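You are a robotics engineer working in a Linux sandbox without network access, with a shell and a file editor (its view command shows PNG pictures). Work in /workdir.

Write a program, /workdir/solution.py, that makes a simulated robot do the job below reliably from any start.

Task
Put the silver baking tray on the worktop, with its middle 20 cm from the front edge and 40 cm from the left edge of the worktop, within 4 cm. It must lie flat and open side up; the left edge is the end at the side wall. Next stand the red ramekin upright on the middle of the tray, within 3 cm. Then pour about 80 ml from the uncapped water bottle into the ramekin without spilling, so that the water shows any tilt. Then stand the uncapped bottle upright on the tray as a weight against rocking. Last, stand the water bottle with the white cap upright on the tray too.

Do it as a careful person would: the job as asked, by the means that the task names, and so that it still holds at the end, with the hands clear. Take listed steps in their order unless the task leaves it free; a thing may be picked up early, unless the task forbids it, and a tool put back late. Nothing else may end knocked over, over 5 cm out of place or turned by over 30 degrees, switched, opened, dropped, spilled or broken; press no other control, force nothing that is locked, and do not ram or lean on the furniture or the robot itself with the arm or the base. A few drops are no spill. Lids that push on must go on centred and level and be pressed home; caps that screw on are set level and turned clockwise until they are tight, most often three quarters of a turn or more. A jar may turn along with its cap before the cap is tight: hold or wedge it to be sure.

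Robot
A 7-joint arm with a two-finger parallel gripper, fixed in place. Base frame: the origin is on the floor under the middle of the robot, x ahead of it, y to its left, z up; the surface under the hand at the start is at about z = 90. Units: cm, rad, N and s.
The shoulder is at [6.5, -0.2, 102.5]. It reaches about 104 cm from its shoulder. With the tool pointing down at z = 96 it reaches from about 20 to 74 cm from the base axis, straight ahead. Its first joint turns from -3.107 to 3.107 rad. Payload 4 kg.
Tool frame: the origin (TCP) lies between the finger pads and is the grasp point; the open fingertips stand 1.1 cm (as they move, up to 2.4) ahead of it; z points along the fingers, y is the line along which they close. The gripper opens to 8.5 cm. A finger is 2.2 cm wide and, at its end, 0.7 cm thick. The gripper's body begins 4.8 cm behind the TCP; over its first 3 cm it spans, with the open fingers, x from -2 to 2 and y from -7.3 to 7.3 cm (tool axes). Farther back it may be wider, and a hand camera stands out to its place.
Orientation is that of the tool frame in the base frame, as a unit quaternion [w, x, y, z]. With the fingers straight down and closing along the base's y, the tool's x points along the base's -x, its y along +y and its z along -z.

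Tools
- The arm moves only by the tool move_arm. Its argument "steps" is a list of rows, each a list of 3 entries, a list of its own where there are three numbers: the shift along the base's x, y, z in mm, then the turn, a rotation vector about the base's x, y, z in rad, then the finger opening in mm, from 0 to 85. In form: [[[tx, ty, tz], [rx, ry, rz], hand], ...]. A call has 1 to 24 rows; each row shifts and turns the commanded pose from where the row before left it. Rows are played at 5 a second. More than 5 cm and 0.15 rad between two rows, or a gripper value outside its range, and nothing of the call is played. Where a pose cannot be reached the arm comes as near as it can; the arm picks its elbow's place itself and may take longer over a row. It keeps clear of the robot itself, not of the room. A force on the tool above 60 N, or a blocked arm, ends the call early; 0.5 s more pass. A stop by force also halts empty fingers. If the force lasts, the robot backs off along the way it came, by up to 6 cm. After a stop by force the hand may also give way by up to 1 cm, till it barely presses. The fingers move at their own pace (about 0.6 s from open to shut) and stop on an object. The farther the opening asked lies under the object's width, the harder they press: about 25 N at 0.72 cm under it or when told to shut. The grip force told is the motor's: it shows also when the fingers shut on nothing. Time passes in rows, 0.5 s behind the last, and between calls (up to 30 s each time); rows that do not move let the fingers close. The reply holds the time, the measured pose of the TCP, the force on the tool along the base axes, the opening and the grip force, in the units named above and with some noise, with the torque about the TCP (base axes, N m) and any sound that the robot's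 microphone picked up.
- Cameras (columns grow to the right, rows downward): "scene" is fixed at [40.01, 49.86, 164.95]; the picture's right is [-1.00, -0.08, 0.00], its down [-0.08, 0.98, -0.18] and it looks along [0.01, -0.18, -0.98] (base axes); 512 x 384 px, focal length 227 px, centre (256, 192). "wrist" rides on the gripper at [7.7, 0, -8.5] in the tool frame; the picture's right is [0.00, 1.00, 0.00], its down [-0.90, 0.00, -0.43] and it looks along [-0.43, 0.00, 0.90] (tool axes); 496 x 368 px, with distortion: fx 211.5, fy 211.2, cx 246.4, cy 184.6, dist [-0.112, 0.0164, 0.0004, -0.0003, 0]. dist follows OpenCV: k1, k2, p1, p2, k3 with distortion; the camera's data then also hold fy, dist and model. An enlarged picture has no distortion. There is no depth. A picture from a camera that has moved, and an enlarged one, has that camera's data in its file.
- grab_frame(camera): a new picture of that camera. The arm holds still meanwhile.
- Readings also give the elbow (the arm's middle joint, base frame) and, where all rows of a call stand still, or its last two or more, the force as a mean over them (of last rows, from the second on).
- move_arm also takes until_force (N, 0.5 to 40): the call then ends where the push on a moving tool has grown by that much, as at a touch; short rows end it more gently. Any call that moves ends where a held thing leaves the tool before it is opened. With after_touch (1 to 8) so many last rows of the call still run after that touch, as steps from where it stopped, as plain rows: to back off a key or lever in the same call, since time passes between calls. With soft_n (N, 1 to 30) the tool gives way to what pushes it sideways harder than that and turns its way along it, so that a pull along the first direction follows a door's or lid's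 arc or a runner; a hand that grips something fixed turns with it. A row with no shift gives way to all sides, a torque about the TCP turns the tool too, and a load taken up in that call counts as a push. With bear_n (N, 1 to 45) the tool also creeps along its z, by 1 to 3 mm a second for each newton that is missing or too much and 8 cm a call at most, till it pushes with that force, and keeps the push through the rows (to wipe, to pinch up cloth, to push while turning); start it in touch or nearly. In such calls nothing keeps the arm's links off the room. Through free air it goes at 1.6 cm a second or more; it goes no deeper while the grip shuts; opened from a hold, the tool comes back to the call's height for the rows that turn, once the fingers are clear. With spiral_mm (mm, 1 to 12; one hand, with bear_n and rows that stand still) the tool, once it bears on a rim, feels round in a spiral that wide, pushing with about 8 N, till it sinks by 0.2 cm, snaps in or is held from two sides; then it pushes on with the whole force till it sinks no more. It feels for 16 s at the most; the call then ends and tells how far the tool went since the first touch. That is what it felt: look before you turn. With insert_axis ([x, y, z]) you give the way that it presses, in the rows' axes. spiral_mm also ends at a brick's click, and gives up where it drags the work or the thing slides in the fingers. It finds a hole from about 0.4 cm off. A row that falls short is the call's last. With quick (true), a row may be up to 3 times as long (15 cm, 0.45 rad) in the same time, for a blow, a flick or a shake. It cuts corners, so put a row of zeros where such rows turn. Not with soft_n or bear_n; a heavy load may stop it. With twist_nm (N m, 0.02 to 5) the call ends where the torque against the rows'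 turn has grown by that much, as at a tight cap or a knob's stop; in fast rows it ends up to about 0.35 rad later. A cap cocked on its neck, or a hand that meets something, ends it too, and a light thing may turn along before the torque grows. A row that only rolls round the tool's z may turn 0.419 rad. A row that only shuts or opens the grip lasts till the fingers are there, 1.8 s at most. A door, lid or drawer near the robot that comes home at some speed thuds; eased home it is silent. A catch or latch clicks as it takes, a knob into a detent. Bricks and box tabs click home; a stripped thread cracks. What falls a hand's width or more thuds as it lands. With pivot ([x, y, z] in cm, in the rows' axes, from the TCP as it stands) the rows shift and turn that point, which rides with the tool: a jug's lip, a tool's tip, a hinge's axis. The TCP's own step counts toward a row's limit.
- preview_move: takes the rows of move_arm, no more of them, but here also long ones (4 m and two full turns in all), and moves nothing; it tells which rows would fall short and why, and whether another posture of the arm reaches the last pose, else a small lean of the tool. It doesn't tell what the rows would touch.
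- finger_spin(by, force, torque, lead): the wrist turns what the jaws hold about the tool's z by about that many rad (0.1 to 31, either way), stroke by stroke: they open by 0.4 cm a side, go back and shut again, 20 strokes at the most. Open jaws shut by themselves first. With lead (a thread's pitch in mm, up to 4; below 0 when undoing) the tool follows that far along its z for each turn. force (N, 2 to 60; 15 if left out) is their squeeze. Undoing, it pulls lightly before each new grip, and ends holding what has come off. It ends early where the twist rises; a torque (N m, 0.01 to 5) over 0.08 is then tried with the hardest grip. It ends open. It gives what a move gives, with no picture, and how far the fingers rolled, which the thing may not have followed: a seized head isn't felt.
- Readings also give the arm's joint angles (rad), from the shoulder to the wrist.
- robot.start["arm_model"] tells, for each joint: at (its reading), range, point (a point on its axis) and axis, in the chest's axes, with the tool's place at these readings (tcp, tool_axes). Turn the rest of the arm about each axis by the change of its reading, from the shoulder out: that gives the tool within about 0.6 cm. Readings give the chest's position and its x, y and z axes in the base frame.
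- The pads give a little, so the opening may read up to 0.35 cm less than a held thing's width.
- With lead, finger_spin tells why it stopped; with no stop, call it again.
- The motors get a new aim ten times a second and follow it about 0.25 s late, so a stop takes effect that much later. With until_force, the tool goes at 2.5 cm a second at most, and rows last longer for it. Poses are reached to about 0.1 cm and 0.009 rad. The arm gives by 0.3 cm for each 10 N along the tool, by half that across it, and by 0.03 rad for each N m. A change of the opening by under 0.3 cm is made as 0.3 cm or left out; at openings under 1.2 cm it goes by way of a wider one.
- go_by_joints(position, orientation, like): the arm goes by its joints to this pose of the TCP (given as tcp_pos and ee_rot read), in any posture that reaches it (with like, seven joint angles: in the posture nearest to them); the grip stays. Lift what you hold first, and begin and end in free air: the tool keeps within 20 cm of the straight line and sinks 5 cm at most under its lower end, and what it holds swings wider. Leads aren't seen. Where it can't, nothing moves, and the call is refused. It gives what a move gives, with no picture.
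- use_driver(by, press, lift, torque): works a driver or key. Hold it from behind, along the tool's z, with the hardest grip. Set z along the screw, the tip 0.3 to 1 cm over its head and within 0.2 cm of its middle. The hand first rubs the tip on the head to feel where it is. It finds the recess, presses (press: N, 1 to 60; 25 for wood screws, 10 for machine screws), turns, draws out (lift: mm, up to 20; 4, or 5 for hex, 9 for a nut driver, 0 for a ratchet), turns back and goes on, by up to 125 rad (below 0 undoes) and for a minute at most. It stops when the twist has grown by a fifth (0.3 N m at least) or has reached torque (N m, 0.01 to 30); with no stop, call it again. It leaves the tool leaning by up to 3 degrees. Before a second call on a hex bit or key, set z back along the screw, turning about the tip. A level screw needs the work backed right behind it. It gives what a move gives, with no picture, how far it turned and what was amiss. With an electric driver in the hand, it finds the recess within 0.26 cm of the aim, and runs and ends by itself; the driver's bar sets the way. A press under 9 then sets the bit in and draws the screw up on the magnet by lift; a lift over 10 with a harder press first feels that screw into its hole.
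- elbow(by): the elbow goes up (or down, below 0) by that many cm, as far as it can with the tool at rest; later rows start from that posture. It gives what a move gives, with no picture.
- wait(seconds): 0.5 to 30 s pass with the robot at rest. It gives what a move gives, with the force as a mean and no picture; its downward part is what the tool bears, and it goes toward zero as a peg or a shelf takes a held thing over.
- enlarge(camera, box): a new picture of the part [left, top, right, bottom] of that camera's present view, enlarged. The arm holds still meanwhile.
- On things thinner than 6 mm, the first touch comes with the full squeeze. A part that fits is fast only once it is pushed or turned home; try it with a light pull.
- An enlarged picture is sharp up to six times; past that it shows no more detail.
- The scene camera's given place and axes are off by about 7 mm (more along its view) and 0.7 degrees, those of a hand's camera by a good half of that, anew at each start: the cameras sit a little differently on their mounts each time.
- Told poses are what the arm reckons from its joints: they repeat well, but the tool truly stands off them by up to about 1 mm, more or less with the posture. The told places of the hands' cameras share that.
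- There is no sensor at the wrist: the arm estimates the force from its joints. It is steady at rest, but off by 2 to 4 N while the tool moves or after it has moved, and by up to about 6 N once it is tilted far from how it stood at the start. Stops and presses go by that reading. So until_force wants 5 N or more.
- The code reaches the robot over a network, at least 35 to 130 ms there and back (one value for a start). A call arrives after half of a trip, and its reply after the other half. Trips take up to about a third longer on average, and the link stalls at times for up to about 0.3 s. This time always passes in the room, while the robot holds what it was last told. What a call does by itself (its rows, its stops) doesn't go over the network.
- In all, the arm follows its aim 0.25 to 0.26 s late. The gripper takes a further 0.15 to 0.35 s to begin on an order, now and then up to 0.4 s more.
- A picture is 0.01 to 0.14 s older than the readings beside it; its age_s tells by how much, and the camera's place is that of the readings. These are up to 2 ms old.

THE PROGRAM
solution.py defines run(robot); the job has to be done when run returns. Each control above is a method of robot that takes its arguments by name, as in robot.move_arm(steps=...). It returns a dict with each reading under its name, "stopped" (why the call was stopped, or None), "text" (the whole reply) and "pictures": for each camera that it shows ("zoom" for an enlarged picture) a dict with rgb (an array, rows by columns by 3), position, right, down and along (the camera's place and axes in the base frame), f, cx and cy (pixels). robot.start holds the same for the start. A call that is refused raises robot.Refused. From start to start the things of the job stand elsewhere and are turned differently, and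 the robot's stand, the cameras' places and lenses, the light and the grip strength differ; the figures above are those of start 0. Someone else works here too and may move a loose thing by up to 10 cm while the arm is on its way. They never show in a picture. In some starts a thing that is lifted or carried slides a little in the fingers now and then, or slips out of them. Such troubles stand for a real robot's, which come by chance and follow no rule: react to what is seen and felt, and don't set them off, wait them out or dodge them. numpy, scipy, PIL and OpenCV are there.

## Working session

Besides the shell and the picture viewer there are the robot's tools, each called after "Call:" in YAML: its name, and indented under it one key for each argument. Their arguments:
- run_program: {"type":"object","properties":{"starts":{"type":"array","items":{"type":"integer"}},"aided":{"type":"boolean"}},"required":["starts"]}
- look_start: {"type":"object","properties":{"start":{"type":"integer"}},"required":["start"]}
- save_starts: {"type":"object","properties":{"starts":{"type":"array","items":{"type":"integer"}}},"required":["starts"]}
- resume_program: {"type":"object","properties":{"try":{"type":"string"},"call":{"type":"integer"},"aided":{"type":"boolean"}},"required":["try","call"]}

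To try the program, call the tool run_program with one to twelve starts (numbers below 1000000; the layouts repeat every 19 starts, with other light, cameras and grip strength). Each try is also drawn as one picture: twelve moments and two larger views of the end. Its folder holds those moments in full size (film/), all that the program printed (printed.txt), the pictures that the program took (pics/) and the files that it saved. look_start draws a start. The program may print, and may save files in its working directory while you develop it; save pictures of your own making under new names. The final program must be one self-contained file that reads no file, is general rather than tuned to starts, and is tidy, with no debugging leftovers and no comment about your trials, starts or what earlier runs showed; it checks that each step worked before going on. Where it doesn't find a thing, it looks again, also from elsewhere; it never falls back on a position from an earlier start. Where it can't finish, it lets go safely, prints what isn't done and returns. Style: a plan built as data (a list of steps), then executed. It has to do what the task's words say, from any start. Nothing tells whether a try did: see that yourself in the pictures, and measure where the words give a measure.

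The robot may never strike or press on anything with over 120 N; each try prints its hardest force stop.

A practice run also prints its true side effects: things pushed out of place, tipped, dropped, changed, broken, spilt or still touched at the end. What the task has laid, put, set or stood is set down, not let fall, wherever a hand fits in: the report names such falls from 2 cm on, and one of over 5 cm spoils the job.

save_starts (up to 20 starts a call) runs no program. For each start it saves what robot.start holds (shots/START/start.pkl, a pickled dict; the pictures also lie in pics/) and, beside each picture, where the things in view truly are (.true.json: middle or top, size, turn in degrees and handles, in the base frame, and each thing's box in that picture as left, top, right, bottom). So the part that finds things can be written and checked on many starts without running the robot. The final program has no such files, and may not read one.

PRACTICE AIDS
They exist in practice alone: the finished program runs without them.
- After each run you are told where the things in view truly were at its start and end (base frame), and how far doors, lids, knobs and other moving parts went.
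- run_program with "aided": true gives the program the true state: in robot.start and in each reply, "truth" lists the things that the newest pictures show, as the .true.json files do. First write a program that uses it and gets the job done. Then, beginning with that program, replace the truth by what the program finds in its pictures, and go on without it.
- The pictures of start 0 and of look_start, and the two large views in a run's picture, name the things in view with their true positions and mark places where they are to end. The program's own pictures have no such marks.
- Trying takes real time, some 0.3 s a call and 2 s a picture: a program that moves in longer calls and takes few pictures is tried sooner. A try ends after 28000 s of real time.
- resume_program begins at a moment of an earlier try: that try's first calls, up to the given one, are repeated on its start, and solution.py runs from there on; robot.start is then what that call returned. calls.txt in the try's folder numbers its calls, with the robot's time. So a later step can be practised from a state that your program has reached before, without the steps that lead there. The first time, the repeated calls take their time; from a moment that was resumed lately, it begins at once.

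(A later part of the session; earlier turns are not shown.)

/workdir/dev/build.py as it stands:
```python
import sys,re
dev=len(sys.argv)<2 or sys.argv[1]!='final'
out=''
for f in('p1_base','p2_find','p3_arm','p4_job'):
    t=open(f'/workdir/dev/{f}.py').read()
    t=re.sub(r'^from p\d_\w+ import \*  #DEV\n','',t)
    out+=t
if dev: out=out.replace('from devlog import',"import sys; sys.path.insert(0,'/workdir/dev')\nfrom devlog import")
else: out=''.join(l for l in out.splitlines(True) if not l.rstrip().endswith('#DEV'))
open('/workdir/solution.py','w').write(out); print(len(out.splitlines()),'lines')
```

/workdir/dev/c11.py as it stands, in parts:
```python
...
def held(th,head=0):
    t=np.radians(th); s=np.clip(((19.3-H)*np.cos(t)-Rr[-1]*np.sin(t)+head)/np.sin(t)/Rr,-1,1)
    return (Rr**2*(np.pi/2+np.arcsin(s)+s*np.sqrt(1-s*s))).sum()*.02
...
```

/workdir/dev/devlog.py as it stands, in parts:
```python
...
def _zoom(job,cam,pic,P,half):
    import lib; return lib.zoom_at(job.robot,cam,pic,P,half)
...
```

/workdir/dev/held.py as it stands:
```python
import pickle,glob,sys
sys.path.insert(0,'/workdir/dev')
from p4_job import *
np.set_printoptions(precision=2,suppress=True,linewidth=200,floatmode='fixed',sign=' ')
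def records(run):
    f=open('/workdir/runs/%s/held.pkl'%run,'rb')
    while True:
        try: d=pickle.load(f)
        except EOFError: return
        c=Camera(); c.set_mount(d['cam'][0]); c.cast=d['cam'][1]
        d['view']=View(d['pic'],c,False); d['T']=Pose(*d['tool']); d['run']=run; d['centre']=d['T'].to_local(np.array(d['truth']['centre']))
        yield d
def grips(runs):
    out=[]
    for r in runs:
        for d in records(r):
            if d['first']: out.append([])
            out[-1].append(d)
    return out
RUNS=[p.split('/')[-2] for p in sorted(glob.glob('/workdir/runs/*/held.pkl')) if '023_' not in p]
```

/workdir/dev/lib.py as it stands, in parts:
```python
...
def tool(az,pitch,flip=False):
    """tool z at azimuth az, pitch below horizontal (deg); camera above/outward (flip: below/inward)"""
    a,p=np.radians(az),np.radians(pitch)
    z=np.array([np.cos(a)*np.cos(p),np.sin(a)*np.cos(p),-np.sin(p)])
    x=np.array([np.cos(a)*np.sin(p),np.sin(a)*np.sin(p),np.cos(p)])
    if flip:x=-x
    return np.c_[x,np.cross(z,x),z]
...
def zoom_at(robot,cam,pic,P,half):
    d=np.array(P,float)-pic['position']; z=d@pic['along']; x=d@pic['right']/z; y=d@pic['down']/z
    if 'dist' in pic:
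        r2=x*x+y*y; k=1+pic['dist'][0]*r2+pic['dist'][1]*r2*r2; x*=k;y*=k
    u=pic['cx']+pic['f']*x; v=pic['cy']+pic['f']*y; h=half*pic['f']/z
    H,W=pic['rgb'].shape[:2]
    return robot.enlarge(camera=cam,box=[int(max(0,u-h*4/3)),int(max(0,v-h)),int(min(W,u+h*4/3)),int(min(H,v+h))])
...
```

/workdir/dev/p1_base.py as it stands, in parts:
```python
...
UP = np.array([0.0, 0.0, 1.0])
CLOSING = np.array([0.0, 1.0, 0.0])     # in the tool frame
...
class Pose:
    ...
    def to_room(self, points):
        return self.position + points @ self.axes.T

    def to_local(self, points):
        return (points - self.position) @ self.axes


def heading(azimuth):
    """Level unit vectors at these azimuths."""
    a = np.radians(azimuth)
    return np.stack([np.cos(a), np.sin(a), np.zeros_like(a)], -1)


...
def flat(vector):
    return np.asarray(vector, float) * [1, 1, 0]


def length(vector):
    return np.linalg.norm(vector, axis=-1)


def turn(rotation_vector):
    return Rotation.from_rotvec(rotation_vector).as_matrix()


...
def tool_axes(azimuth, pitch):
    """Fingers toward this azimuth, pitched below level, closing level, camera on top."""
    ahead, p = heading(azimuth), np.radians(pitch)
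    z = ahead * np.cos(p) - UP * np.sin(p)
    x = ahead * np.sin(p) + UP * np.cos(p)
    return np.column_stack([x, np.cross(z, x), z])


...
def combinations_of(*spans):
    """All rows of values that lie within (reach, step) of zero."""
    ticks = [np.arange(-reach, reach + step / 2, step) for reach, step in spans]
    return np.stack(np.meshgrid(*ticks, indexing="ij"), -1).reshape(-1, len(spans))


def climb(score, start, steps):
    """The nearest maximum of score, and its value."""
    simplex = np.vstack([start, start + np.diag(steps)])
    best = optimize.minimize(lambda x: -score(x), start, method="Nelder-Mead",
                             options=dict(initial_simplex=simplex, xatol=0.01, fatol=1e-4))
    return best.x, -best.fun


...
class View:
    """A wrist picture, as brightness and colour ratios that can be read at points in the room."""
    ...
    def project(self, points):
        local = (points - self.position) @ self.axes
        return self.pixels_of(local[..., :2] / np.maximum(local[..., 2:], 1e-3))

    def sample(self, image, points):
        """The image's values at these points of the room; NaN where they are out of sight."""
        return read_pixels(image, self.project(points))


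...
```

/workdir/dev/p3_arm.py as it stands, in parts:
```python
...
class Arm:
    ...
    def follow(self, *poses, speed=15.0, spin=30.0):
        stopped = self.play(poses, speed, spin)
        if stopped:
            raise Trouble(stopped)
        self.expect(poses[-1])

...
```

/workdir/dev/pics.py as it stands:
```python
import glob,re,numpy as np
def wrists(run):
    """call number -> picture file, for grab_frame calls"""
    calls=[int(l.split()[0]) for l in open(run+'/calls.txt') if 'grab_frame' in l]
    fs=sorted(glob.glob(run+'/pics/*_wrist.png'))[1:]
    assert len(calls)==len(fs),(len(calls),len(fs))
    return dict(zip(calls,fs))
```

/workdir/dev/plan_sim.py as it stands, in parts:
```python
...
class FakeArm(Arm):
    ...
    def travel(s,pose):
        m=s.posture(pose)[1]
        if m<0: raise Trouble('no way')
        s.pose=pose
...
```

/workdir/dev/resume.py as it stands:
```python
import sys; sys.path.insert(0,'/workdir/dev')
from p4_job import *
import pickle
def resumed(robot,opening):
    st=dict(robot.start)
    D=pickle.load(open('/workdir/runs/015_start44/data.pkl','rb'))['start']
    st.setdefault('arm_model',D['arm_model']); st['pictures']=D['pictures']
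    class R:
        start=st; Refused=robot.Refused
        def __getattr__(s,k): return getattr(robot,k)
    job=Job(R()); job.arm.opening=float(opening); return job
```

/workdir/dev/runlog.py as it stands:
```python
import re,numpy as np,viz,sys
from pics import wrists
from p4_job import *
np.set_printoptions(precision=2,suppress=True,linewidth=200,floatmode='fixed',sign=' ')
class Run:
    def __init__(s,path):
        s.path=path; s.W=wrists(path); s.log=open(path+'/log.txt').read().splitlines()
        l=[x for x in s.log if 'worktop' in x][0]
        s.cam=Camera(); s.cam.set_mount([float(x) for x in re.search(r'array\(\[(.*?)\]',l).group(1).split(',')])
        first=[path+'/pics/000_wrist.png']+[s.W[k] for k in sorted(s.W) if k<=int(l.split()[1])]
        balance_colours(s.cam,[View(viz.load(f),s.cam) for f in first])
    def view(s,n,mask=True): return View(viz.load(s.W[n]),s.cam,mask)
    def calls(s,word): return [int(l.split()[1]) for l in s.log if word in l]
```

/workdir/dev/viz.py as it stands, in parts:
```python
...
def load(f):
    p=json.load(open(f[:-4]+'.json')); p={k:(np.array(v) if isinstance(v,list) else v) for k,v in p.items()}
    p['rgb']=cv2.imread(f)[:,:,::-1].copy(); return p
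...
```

View /tmp/a.png

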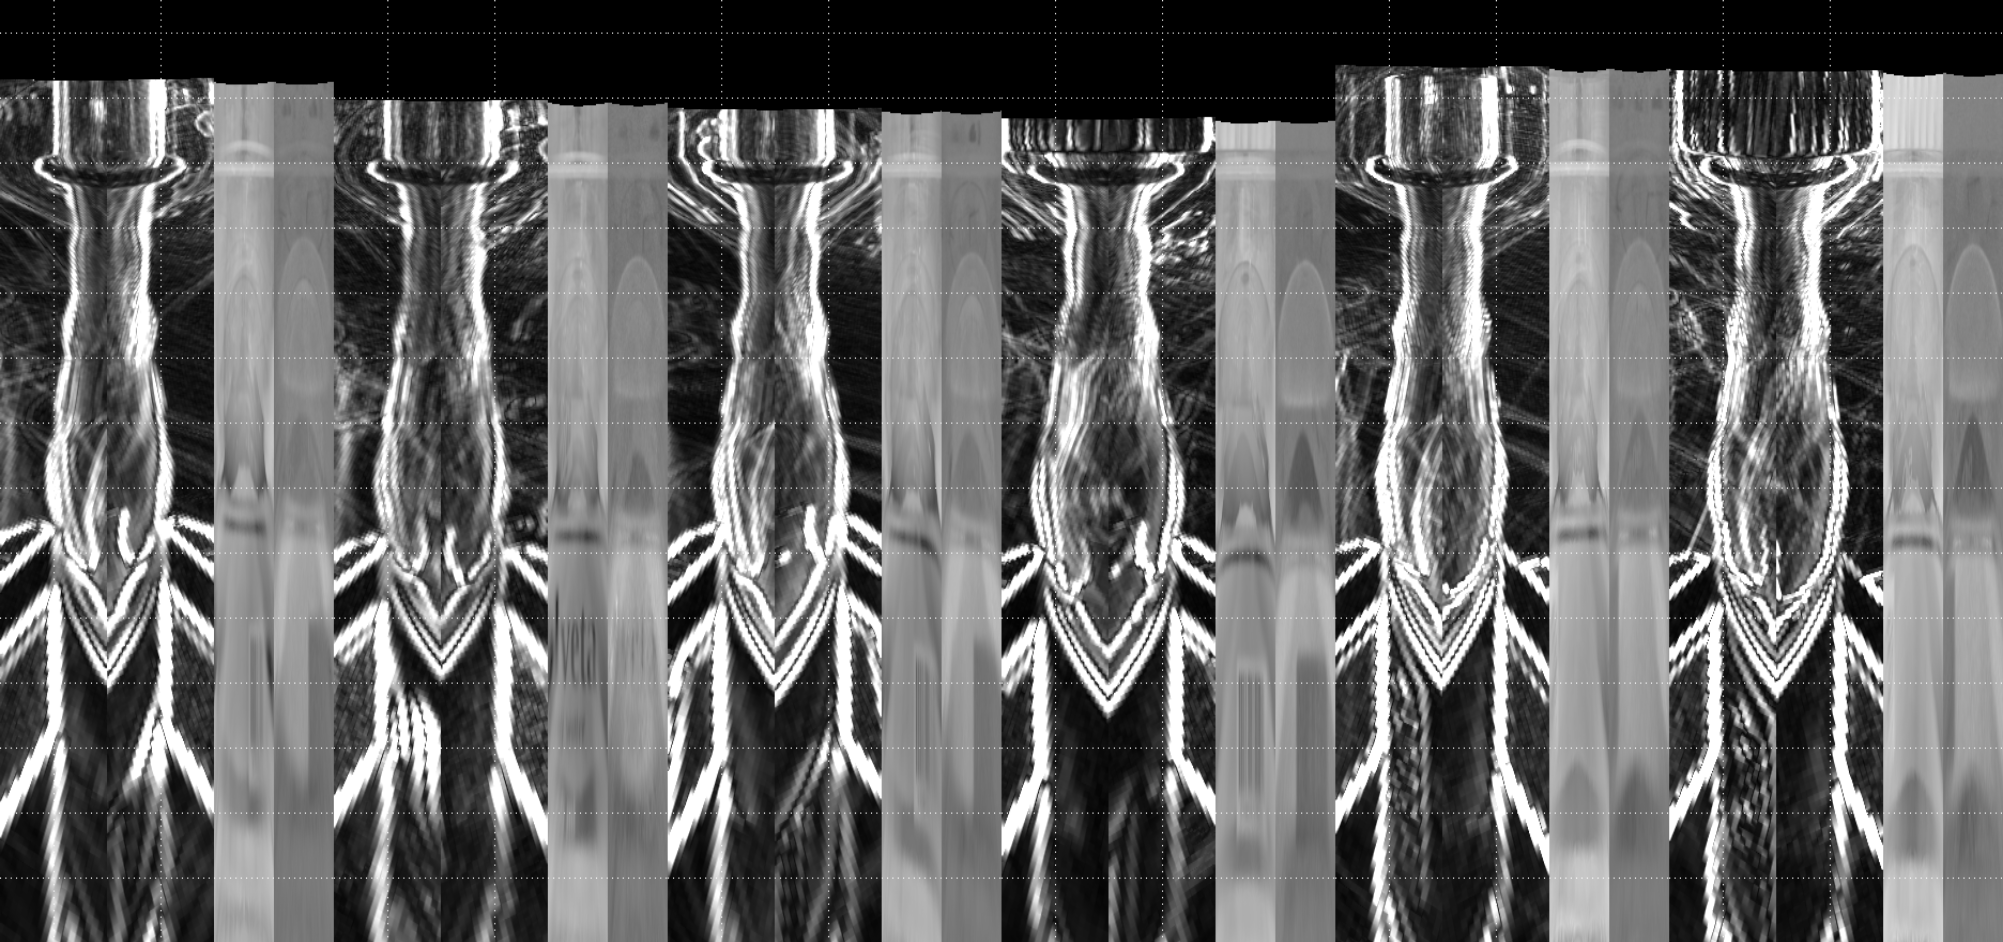

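```bash
cd /workdir; cat > solution.py <<'E'
import sys; sys.path.insert(0,'/workdir/dev')
from resume import *
import lib
def run(robot):
    job=resumed(robot,85); arm=job.arm
    for foot,az in ((np.array([48.2,2.8,90]),60.),(np.array([67.4,0.4,90]),62.)):
        p=Pose(foot-14*heading(az)+UP*27,tool_axes(az,32)); arm.travel(p)
        arm.follow(Pose(foot-14*heading(az)+UP*8,tool_axes(az,12)))
        pic=robot.grab_frame(camera='wrist')['pictures']['wrist']
        for z,h in ((10,11),(17,3.5),(11,4)): lib.zoom_at(robot,'wrist',pic,foot+UP*z,h)
        arm.follow(p)
E
```

```text
(no output)
```

Call:
resume_program:
  try: "runs/025_start65"
  call: 43
  aided: true

```text
start 65: the program ran to its end; ended at 128 s after 14 calls; force stops 0; side effects: none; picture: runs/027_start65/film.png
truly, at the start (base frame, cm): baking tray middle [46.7, 39.6, 90.9], turned -45.0 degrees; worktop end top [28.3, 46.7, 90.0], turned -45.0 degrees; ramekin middle [34.2, 10.1, 92.3], turned -19.0 degrees; baking sheet top [46.7, 39.6, 90.4], turned -45.0 degrees; water bottle middle [48.2, 2.8, 99.6], turned 119.0 degrees; water bottle middle [67.4, 0.4, 99.6], turned 97.0 degrees; bottle cap middle [67.4, 0.4, 108.9], turned 97.0 degrees
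truly, at the end (base frame, cm): baking tray middle [23.9, 42.7, 90.9], turned -44.0 degrees; worktop end top [28.3, 46.7, 90.0], turned -45.0 degrees; ramekin middle [23.7, 42.7, 92.7], turned -14.0 degrees; baking sheet top [23.9, 42.7, 90.4], turned -44.0 degrees; water bottle middle [48.2, 2.8, 99.6], turned 119.0 degrees; water bottle middle [67.4, 0.4, 99.6], turned 97.0 degrees; bottle cap middle [67.4, 0.4, 108.9], turned 97.0 degrees; bottle cap middle [62.2, -12.7, 90.7], turned -45.0 degrees
truly, parts that move: dial turns from 0 (shut) to 355 (open) degrees: 0 at the start, 0 to 0 on the way, 0 at the end; right tin cupboard door turns from 0 (shut) to 85 (open) degrees: 0 at the start, 0 to 0 on the way, 0 at the end; top tool unit drawer slides from 0 (shut) to 475 (open) mm: 0 at the start, 0 to 0 on the way, 0 at the end; second tool unit drawer slides from 0 (shut) to 475 (open) mm: 0 at the start, 0 to 0 on the way, 0 at the end
```

```bash
cd /workdir/dev; python3 build.py; cat > e2.py <<'E'
from runlog import *
import glob
r=Run('/workdir/runs/025_start65'); Z=sorted(glob.glob('/workdir/runs/027_start65/pics/*_zoom.png')); print(Z)
tiles=[]
for f,foot in zip(Z,[np.array([48.2,2.8,90])]*3+[np.array([67.4,0.4,90])]*3):
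    p=viz.load(f); v=View(p,r.cam,False); print(v.position-foot,p['rgb'].shape)
    e1=flat(v.position-foot); e1/=length(e1); e2=np.cross(UP,e1)
    z=np.arange(20.5,-.5,-.02); s=np.arange(-4,4,.02)
    P=foot+z[:,None,None]*UP+s[:,None]*e2
    img=np.dstack([np.nan_to_num(v.sample(p['rgb'][...,k].astype(np.float32),P)) for k in(2,1,0)])
    img[25::50,::5]=(0,0,255); img[::5,::50]=(0,0,255); tiles.append(img)
cv2.imwrite('/tmp/a.png',np.hstack([tiles[0],np.vstack([tiles[1][:350],tiles[2][350:]]),tiles[3],np.vstack([tiles[4][:350],tiles[5][350:]])]).astype(np.uint8))
E
python3 e2.py
```

```text
1329 lines
['/workdir/runs/027_start65/pics/063_zoom.png', '/workdir/runs/027_start65/pics/064_zoom.png', '/workdir/runs/027_start65/pics/065_zoom.png', '/workdir/runs/027_start65/pics/071_zoom.png', '/workdir/runs/027_start65/pics/072_zoom.png', '/workdir/runs/027_start65/pics/073_zoom.png']
[-10.41 -17.74  17.41] (369, 496, 3)
[-10.41 -17.74  17.41] (369, 496, 3)
[-10.40 -17.74  17.41] (369, 496, 3)
[ -9.82 -18.20  17.43] (369, 496, 3)
[ -9.82 -18.20  17.43] (369, 496, 3)
[ -9.82 -18.20  17.44] (369, 496, 3)
```

View /tmp/a.png

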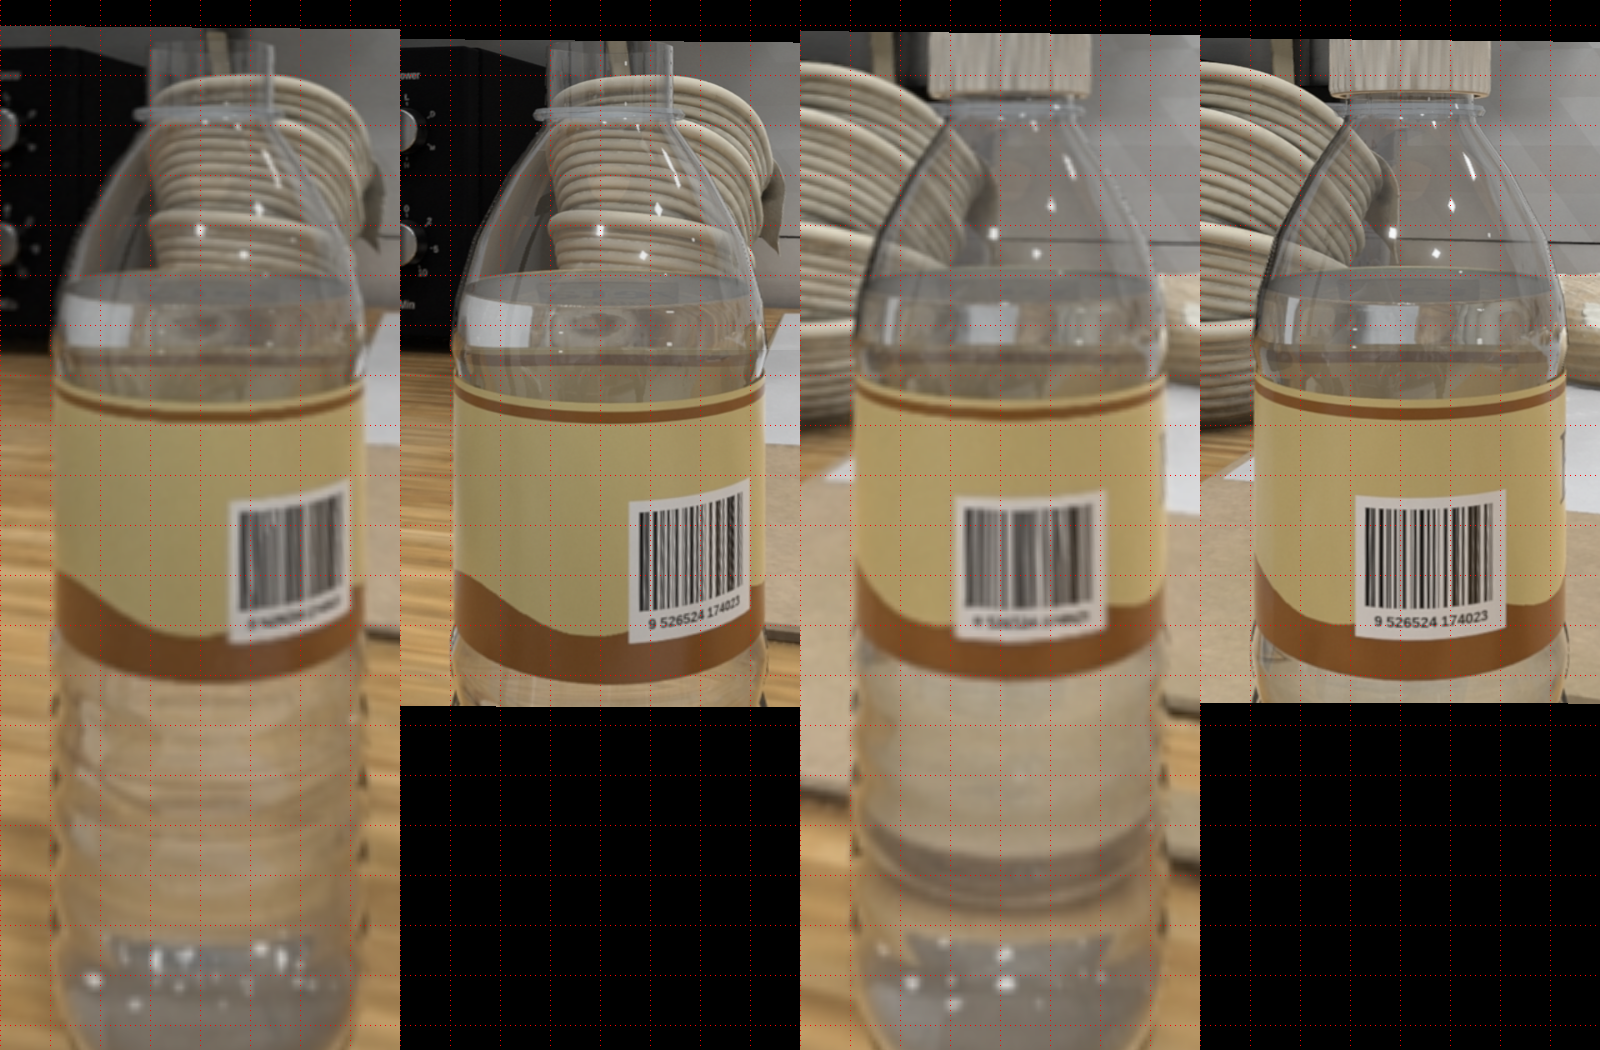

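```bash
cd /workdir/dev
cat > e3.py <<'E'
from held import *
M=dict(prof=np.array([(8.2,3.08),(13.0,3.08),(13.8,3.05),(14.6,2.92),(15.4,2.65),(16.2,2.25),(17.0,1.75),(17.7,1.28)]),
       neck=1.25,ring=1.5,ring_top=18.1,ring_low=17.9,top=12.95,line=12.77,low=8.2,cap=1.62,cap_low=18.25,cap_top=19.6,lip=19.3)
N=12
class Sight:
    def __init__(s,view,tool,capped,blur=0.9):
        s.view,s.tool,s.capped=view,tool,capped
        warm=np.where(view.light>3.3,view.red+view.yellow,0)
        ch=np.dstack([view.light,1.0*warm]).astype(np.float32)
        g=np.concatenate([ndimage.gaussian_filter(ch,(blur,blur,0),order=o) for o in((0,1,0),(1,0,0))],-1)
        en=cv2.GaussianBlur((g**2).sum(-1),(0,0),6)
        s.g=(g/np.sqrt(en+0.015**2)[...,None]).astype(np.float32)
        s.eye=tool.to_local(view.position)
    def curves(s,feet,axes):
        """[pose, curve, point, 3]"""
        eye=s.eye-feet; H=(eye*axes).sum(-1,keepdims=True); e1=eye-H*axes; D=length(e1)[:,None]; e1=e1/D; e2=np.cross(axes,e1)
        Z,R,A=[],[],[]
        def side(z,r):
            a=np.arccos(np.clip((r-np.gradient(r,z)*(z-H))/D,-1,1))
            for sg in(1,-1): Z.append(z); R.append(r); A.append(sg*a)
        def hoop(z,r,a0,a1):
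            Z.append(np.full(N,z)); R.append(np.full(N,r)); A.append(np.broadcast_to(np.radians(np.linspace(a0,a1,N)),(len(feet),N)))
        for z0,z1 in((8.4,12.6),(13,15.4),(15.5,17.6)):
            z=np.linspace(z0,z1,N); side(z,np.interp(z,*M['prof'].T))
        rl=M['prof'][0,1]
        for z in(M['top'],M['line']+.09,M['line']-.09,M['low']): hoop(z,rl,-55,55)
        hoop(M['ring_low'],M['ring'],-75,75)
        if s.capped:
            side(np.linspace(M['cap_low'],M['cap_top'],N),np.full(N,M['cap'])); hoop(M['cap_low'],M['cap'],-70,70); hoop(M['cap_top'],M['cap'],80,280)
        else:
            side(np.linspace(18.2,M['lip'],N),np.full(N,M['neck'])); hoop(M['ring_top'],M['neck'],-70,70); hoop(M['ring_top'],M['ring'],80,280)
        Z,R,A=np.array(Z)[...,None],np.array(R)[...,None],np.stack(A,1)[...,None]
        f=lambda v:v[:,None,None]
        return f(feet)+Z*f(axes)+R*(np.cos(A)*f(e1)+np.sin(A)*f(e2))
    def parts(s,feet,axes):
        px=s.view.project(s.tool.to_room(s.curves(feet,axes))).astype(np.float32)
        t=np.gradient(px,axis=2); t/=length(t)[...,None]+1e-6
        m=px.reshape(len(feet),-1,2)
        g=cv2.remap(s.g,m,None,cv2.INTER_LINEAR,borderValue=(np.nan,)*4).reshape(*px.shape[:-1],4)
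        e=g[...,:2]*t[...,1:]-g[...,2:]*t[...,:1]
        e=(e[:,:,:-2]+e[:,:,1:-1]+e[:,:,2:])/3
        return np.tanh(length(e))
    def score(s,feet,axes):
        p=s.parts(np.atleast_2d(feet),np.atleast_2d(axes))
        return np.where(np.isfinite(p),p,0.4).mean((1,2))
def place(d0,p):
    """p: slide, shift, lean, side, roll about the nominal grip"""
    ax=tool_axes(0.,d0['pitch'])[2]; back=np.cross(CLOSING,ax); p=np.atleast_2d(p)
    R=turn(np.radians(p[:,2:3]*CLOSING+p[:,4:5]*back)); axes=R@ax
    pivot=d0['foot']+14*ax+p[:,:1]*ax+p[:,1:2]*back+p[:,3:4]*CLOSING
    return pivot-14*axes,axes
def still(g): 
    out=[]
    for d in g:
        if length(d['centre']-g[0]['centre'])>.2: break
        out.append(d)
    return out
def draw(d,S,feet,axes):
    img=cv2.resize(d['pic']['rgb'][:,120:376,::-1].copy(),None,fx=2,fy=2)
    px=S.view.project(S.tool.to_room(S.curves(feet,axes)))[0]
    for q in px.reshape(-1,2): cv2.circle(img,(int((q[0]-120+.25)*2+.5),int((q[1]+.25)*2+.5)),1,(0,255,0),-1)
    return img
if __name__=='__main__':
    G=grips(RUNS); tiles=[]
    for g in G:
        d=g[0]; S=[Sight(x['view'],x['T'],x['name']=='capped') for x in still(g)[:16:4]]
        C=np.pad(combinations_of((.6,.06),(.8,.05),(0,1),(.3,.05)),[(0,0),(0,1)])
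        sc=np.mean([s.score(*place(d,C)) for s in S],0)
        p,q=climb(lambda p:np.mean([s.score(*place(d,p))[0] for s in S]),C[sc.argmax()],[.05,.05,.5,.03,.5])
        print(d['run'],d['name'],p,'%.2f'%q,np.nanmean([s.parts(*place(d,p))[0] for s in S],(0,2)))
        tiles.append(draw(d,S[0],*place(d,p)))
    cv2.imwrite('/tmp/a.png',np.vstack([np.hstack(tiles[:4]),np.hstack(tiles[4:8])]))
E
time python3 e3.py 2>&1 | grep -v Warn
```

```text
  print(d['run'],d['name'],p,'%.2f'%q,np.nanmean([s.parts(*place(d,p))[0] for s in S],(0,2)))
024_start58 uncapped [-0.13  0.09 -0.26  0.01  0.12] 0.67 [ 0.69  0.71  0.72  0.72  0.63  0.71  0.48  0.40  0.70  0.79  0.64  0.75  0.75  0.74  0.59]
024_start58 capped [-0.14  0.03  0.54  0.01  0.01] 0.64 [ 0.56  0.65  0.51  0.75  0.65  0.84  0.50  0.63  0.80  0.92  0.43  0.68  0.92  0.50   nan]
025_start59 uncapped [ 0.02 -0.23 -0.30 -0.04  0.19] 0.64 [ 0.75  0.65  0.59  0.55  0.51  0.67  0.53  0.46  0.53  0.40  0.77  0.83  0.96  0.67  0.76]
025_start59 uncapped [-0.17 -0.06  0.00 -0.03  0.01] 0.60 [ 0.77  0.65  0.57  0.58  0.30  0.46  0.71  0.72  0.89  0.77  0.20  0.51  0.82  0.69  0.42]
025_start60 uncapped [-0.16 -0.22 -0.39 -0.01 -0.04] 0.67 [ 0.72  0.71  0.82  0.75  0.63  0.66  0.49  0.41  0.75  0.71  0.77  0.69  0.87  0.70  0.65]
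025_start65 uncapped [ 0.24  0.14 -0.76  0.25  0.43] 0.65 [ 0.66  0.74  0.72  0.76  0.56  0.75  0.43  0.46  0.76  0.70  0.73  0.67  0.82  0.66  0.61]
025_start65 capped [ 0.36  0.06 -0.09  0.25  0.28] 0.61 [ 0.70  0.76  0.77  0.69  0.78  0.82  0.53  0.48  0.38  0.64  0.62  0.30  0.53  0.82   nan]
025_start66 uncapped [-0.40 -0.25  0.11 -0.06 -0.04] 0.64 [ 0.74  0.72  0.65  0.76  0.47  0.51  0.62  0.66  0.87  0.87  0.20  0.60  0.73  0.71  0.46]
025_start66 capped [-0.20 -0.20  0.59 -0.05 -0.08] 0.64 [ 0.62  0.60  0.65  0.69  0.68  0.70  0.48  0.66  0.85  0.86  0.32  0.72  0.74  0.72   nan]
025_start67 uncapped [ 0.00 -0.16 -0.49 -0.11  0.14] 0.63 [ 0.63  0.67  0.70  0.74  0.64  0.74  0.36  0.40  0.77  0.75  0.74  0.83  0.64  0.63  0.66]
025_start68 uncapped [-0.10 -0.20 -0.34  0.09 -0.09] 0.70 [ 0.55  0.72  0.57  0.65  0.89  0.88  0.29  0.27  0.67  0.80  0.70  0.97  0.97  0.76  0.78]
025_start68 uncapped [-0.14 -0.24 -0.50  0.06 -0.05] 0.70 [ 0.67  0.73  0.80  0.78  0.71  0.74  0.46  0.48  0.73  0.75  0.67  0.76  0.79  0.77  0.65]
025_start68 capped [ 0.04 -0.34  0.14  0.09 -0.05] 0.64 [ 0.69  0.76  0.59  0.61  0.81  0.77  0.43  0.49  0.26  0.68  0.68  0.61  0.93  0.80  0.66]
real	0m23.600s
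user	0m20.191s
sys	0m3.946s
```

View /tmp/a.png

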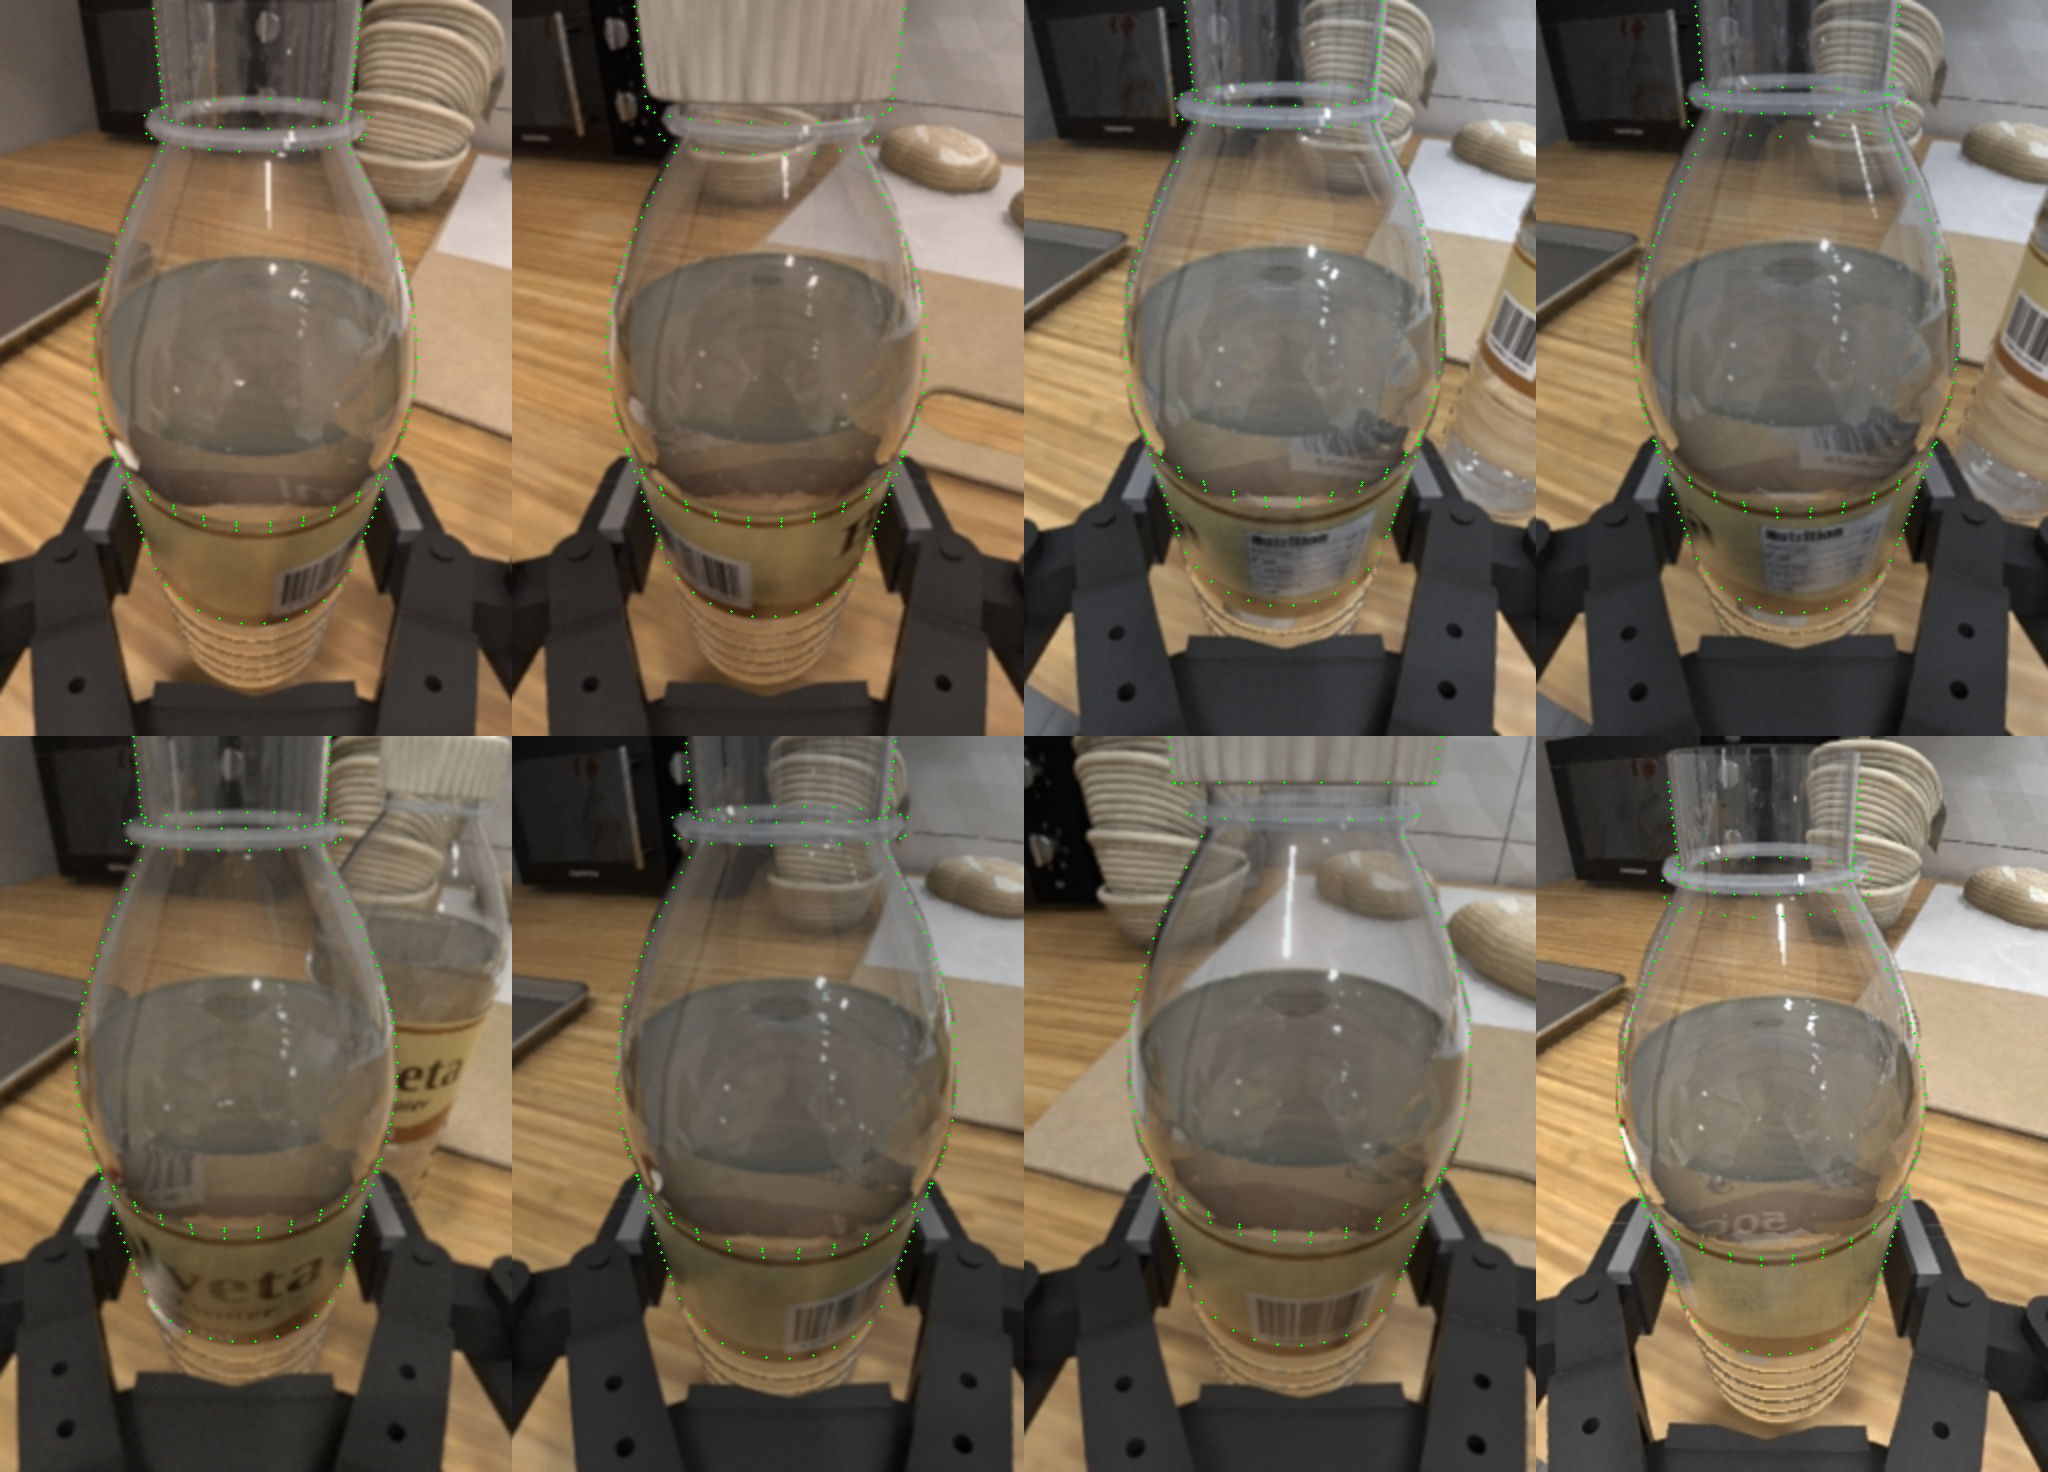

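```bash
cd /workdir/dev; cat > e4.py <<'E'
from e3 import *
import warnings; warnings.simplefilter('ignore')
M.update(top=12.75,line=12.55,low=8.0); M['prof'][0,0]=8.0
G=grips(RUNS); SS=[[Sight(x['view'],x['T'],x['name']=='capped') for x in still(g)[:16:3]] for g in G]; P=[None]*len(G)
def total(): return np.mean([np.mean([s.score(*place(g[0],p))[0] for s in S]) for g,S,p in zip(G,SS,P)])
for it in range(5):
    for i,(g,S) in enumerate(zip(G,SS)):
        d=g[0]
        if it in(0,2):
            C=np.pad(combinations_of((.6,.06),(.8,.05),(0,1),(.3,.06)),[(0,0),(0,1)]); P[i]=C[np.mean([s.score(*place(d,C)) for s in S[:2]],0).argmax()]
        P[i],q=climb(lambda p:np.mean([s.score(*place(d,p))[0] for s in S]),P[i],[.05,.05,.5,.03,.5])
    for k in ['top','line','low','neck','ring','ring_low','cap','cap_low',*range(2,8)]:
        v0=M[k] if isinstance(k,str) else M['prof'][k,1]; sc=[]; vs=v0+np.arange(-.1,.101,.02)*(3 if k=='low' else 1)
        def put(v):
            if isinstance(k,str): M[k]=v
            else: M['prof'][k,1]=v
        for v in vs: put(v); sc.append(total())
        put(vs[np.argmax(sc)])
    print('%.3f'%total(),{k:(round(float(v),2) if k!='prof' else v[:,1]) for k,v in M.items()})
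tiles=[]
for g,S,p in zip(G,SS,P):
    d=g[0]; print(d['run'],d['name'][:3],p,np.nanmean([s.parts(*place(d,p))[0] for s in S],(0,2))); tiles.append(draw(d,S[0],*place(d,p)))
cv2.imwrite('/tmp/a.png',np.vstack([np.hstack(tiles[:4]),np.hstack(tiles[4:8])]))
E
time python3 e4.py
```

```text
0.726 {'prof': array([ 3.08,  3.08,  3.05,  2.88,  2.63,  2.27,  1.81,  1.32]), 'neck': 1.25, 'ring': 1.44, 'ring_top': 18.1, 'ring_low': 17.9, 'top': 12.69, 'line': 12.57, 'low': 7.94, 'cap': 1.62, 'cap_low': 18.29, 'cap_top': 19.6, 'lip': 19.3}
0.741 {'prof': array([ 3.08,  3.08,  3.07,  2.88,  2.63,  2.27,  1.81,  1.32]), 'neck': 1.25, 'ring': 1.44, 'ring_top': 18.1, 'ring_low': 17.9, 'top': 12.67, 'line': 12.57, 'low': 7.88, 'cap': 1.62, 'cap_low': 18.31, 'cap_top': 19.6, 'lip': 19.3}
0.746 {'prof': array([ 3.08,  3.08,  3.07,  2.88,  2.63,  2.27,  1.81,  1.32]), 'neck': 1.25, 'ring': 1.42, 'ring_top': 18.1, 'ring_low': 17.9, 'top': 12.67, 'line': 12.57, 'low': 7.82, 'cap': 1.62, 'cap_low': 18.35, 'cap_top': 19.6, 'lip': 19.3}
0.750 {'prof': array([ 3.08,  3.08,  3.07,  2.88,  2.63,  2.27,  1.81,  1.32]), 'neck': 1.25, 'ring': 1.42, 'ring_top': 18.1, 'ring_low': 17.9, 'top': 12.67, 'line': 12.55, 'low': 7.76, 'cap': 1.62, 'cap_low': 18.35, 'cap_top': 19.6, 'lip': 19.3}
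0.752 {'prof': array([ 3.08,  3.08,  3.07,  2.88,  2.63,  2.27,  1.81,  1.32]), 'neck': 1.25, 'ring': 1.42, 'ring_top': 18.1, 'ring_low': 17.9, 'top': 12.65, 'line': 12.55, 'low': 7.7, 'cap': 1.62, 'cap_low': 18.35, 'cap_top': 19.6, 'lip': 19.3}
024_start58 unc [-0.13  0.08  0.58 -0.00 -0.04] [ 0.73  0.68  0.67  0.69  0.94  0.86  0.72  0.72  0.77  0.88  0.75  0.93  0.57  0.83  0.65]
024_start58 cap [-0.06 -0.04  0.79  0.01  0.01] [ 0.72  0.69  0.64  0.79  0.66  0.77  0.69  0.68  0.86  0.95  0.66  0.81  0.97  0.88   nan]
025_start59 unc [ 0.05 -0.04  0.30 -0.03 -0.02] [ 0.76  0.69  0.77  0.60  0.61  0.76  0.71  0.71  0.87  0.84  0.79  0.69  0.93  0.73  0.79]
025_start59 unc [ 0.05 -0.07  0.24 -0.03  0.03] [ 0.81  0.73  0.81  0.69  0.66  0.76  0.78  0.77  0.90  0.87  0.81  0.48  0.92  0.65  0.76]
025_start60 unc [-0.14 -0.23  0.42 -0.02 -0.12] [ 0.76  0.71  0.76  0.76  0.93  0.72  0.75  0.74  0.85  0.84  0.79  0.93  0.62  0.76  0.71]
025_start65 unc [ 0.26  0.13  0.06  0.24  0.43] [ 0.76  0.77  0.74  0.74  0.73  0.82  0.77  0.76  0.79  0.87  0.81  0.76  0.76  0.73  0.66]
025_start65 cap [ 0.29  0.17  0.55  0.25  0.14] [ 0.75  0.76  0.62  0.68  0.77  0.84  0.78  0.77  0.87  0.89  0.72  0.83  0.69  0.85   nan]
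025_start66 unc [-0.17 -0.26  0.24 -0.07 -0.10] [ 0.78  0.72  0.59  0.77  0.87  0.85  0.74  0.73  0.84  0.94  0.70  0.82  0.81  0.77  0.65]
025_start66 cap [-0.12 -0.28  0.59 -0.06 -0.02] [ 0.77  0.75  0.61  0.72  0.84  0.81  0.71  0.71  0.88  0.93  0.72  0.89  0.80  0.80   nan]
025_start67 unc [ 0.02 -0.17  0.41 -0.10  0.08] [ 0.79  0.72  0.65  0.75  0.90  0.82  0.81  0.80  0.85  0.93  0.76  0.82  0.54  0.61  0.64]
025_start68 unc [-0.10 -0.22  0.43  0.08 -0.18] [ 0.76  0.72  0.68  0.68  0.95  0.84  0.70  0.69  0.87  0.89  0.80  0.97  0.96  0.85  0.83]
025_start68 unc [-0.12 -0.25  0.37  0.05 -0.03] [ 0.81  0.76  0.72  0.75  0.94  0.87  0.73  0.72  0.85  0.90  0.82  0.95  0.62  0.81  0.67]
025_start68 cap [-0.03 -0.29  0.42  0.08 -0.09] [ 0.66  0.74  0.51  0.76  0.78  0.81  0.69  0.69  0.89  0.93  0.66  0.66  0.97  0.87  0.41]
real	0m48.946s
user	0m46.988s
sys	0m2.508s
```

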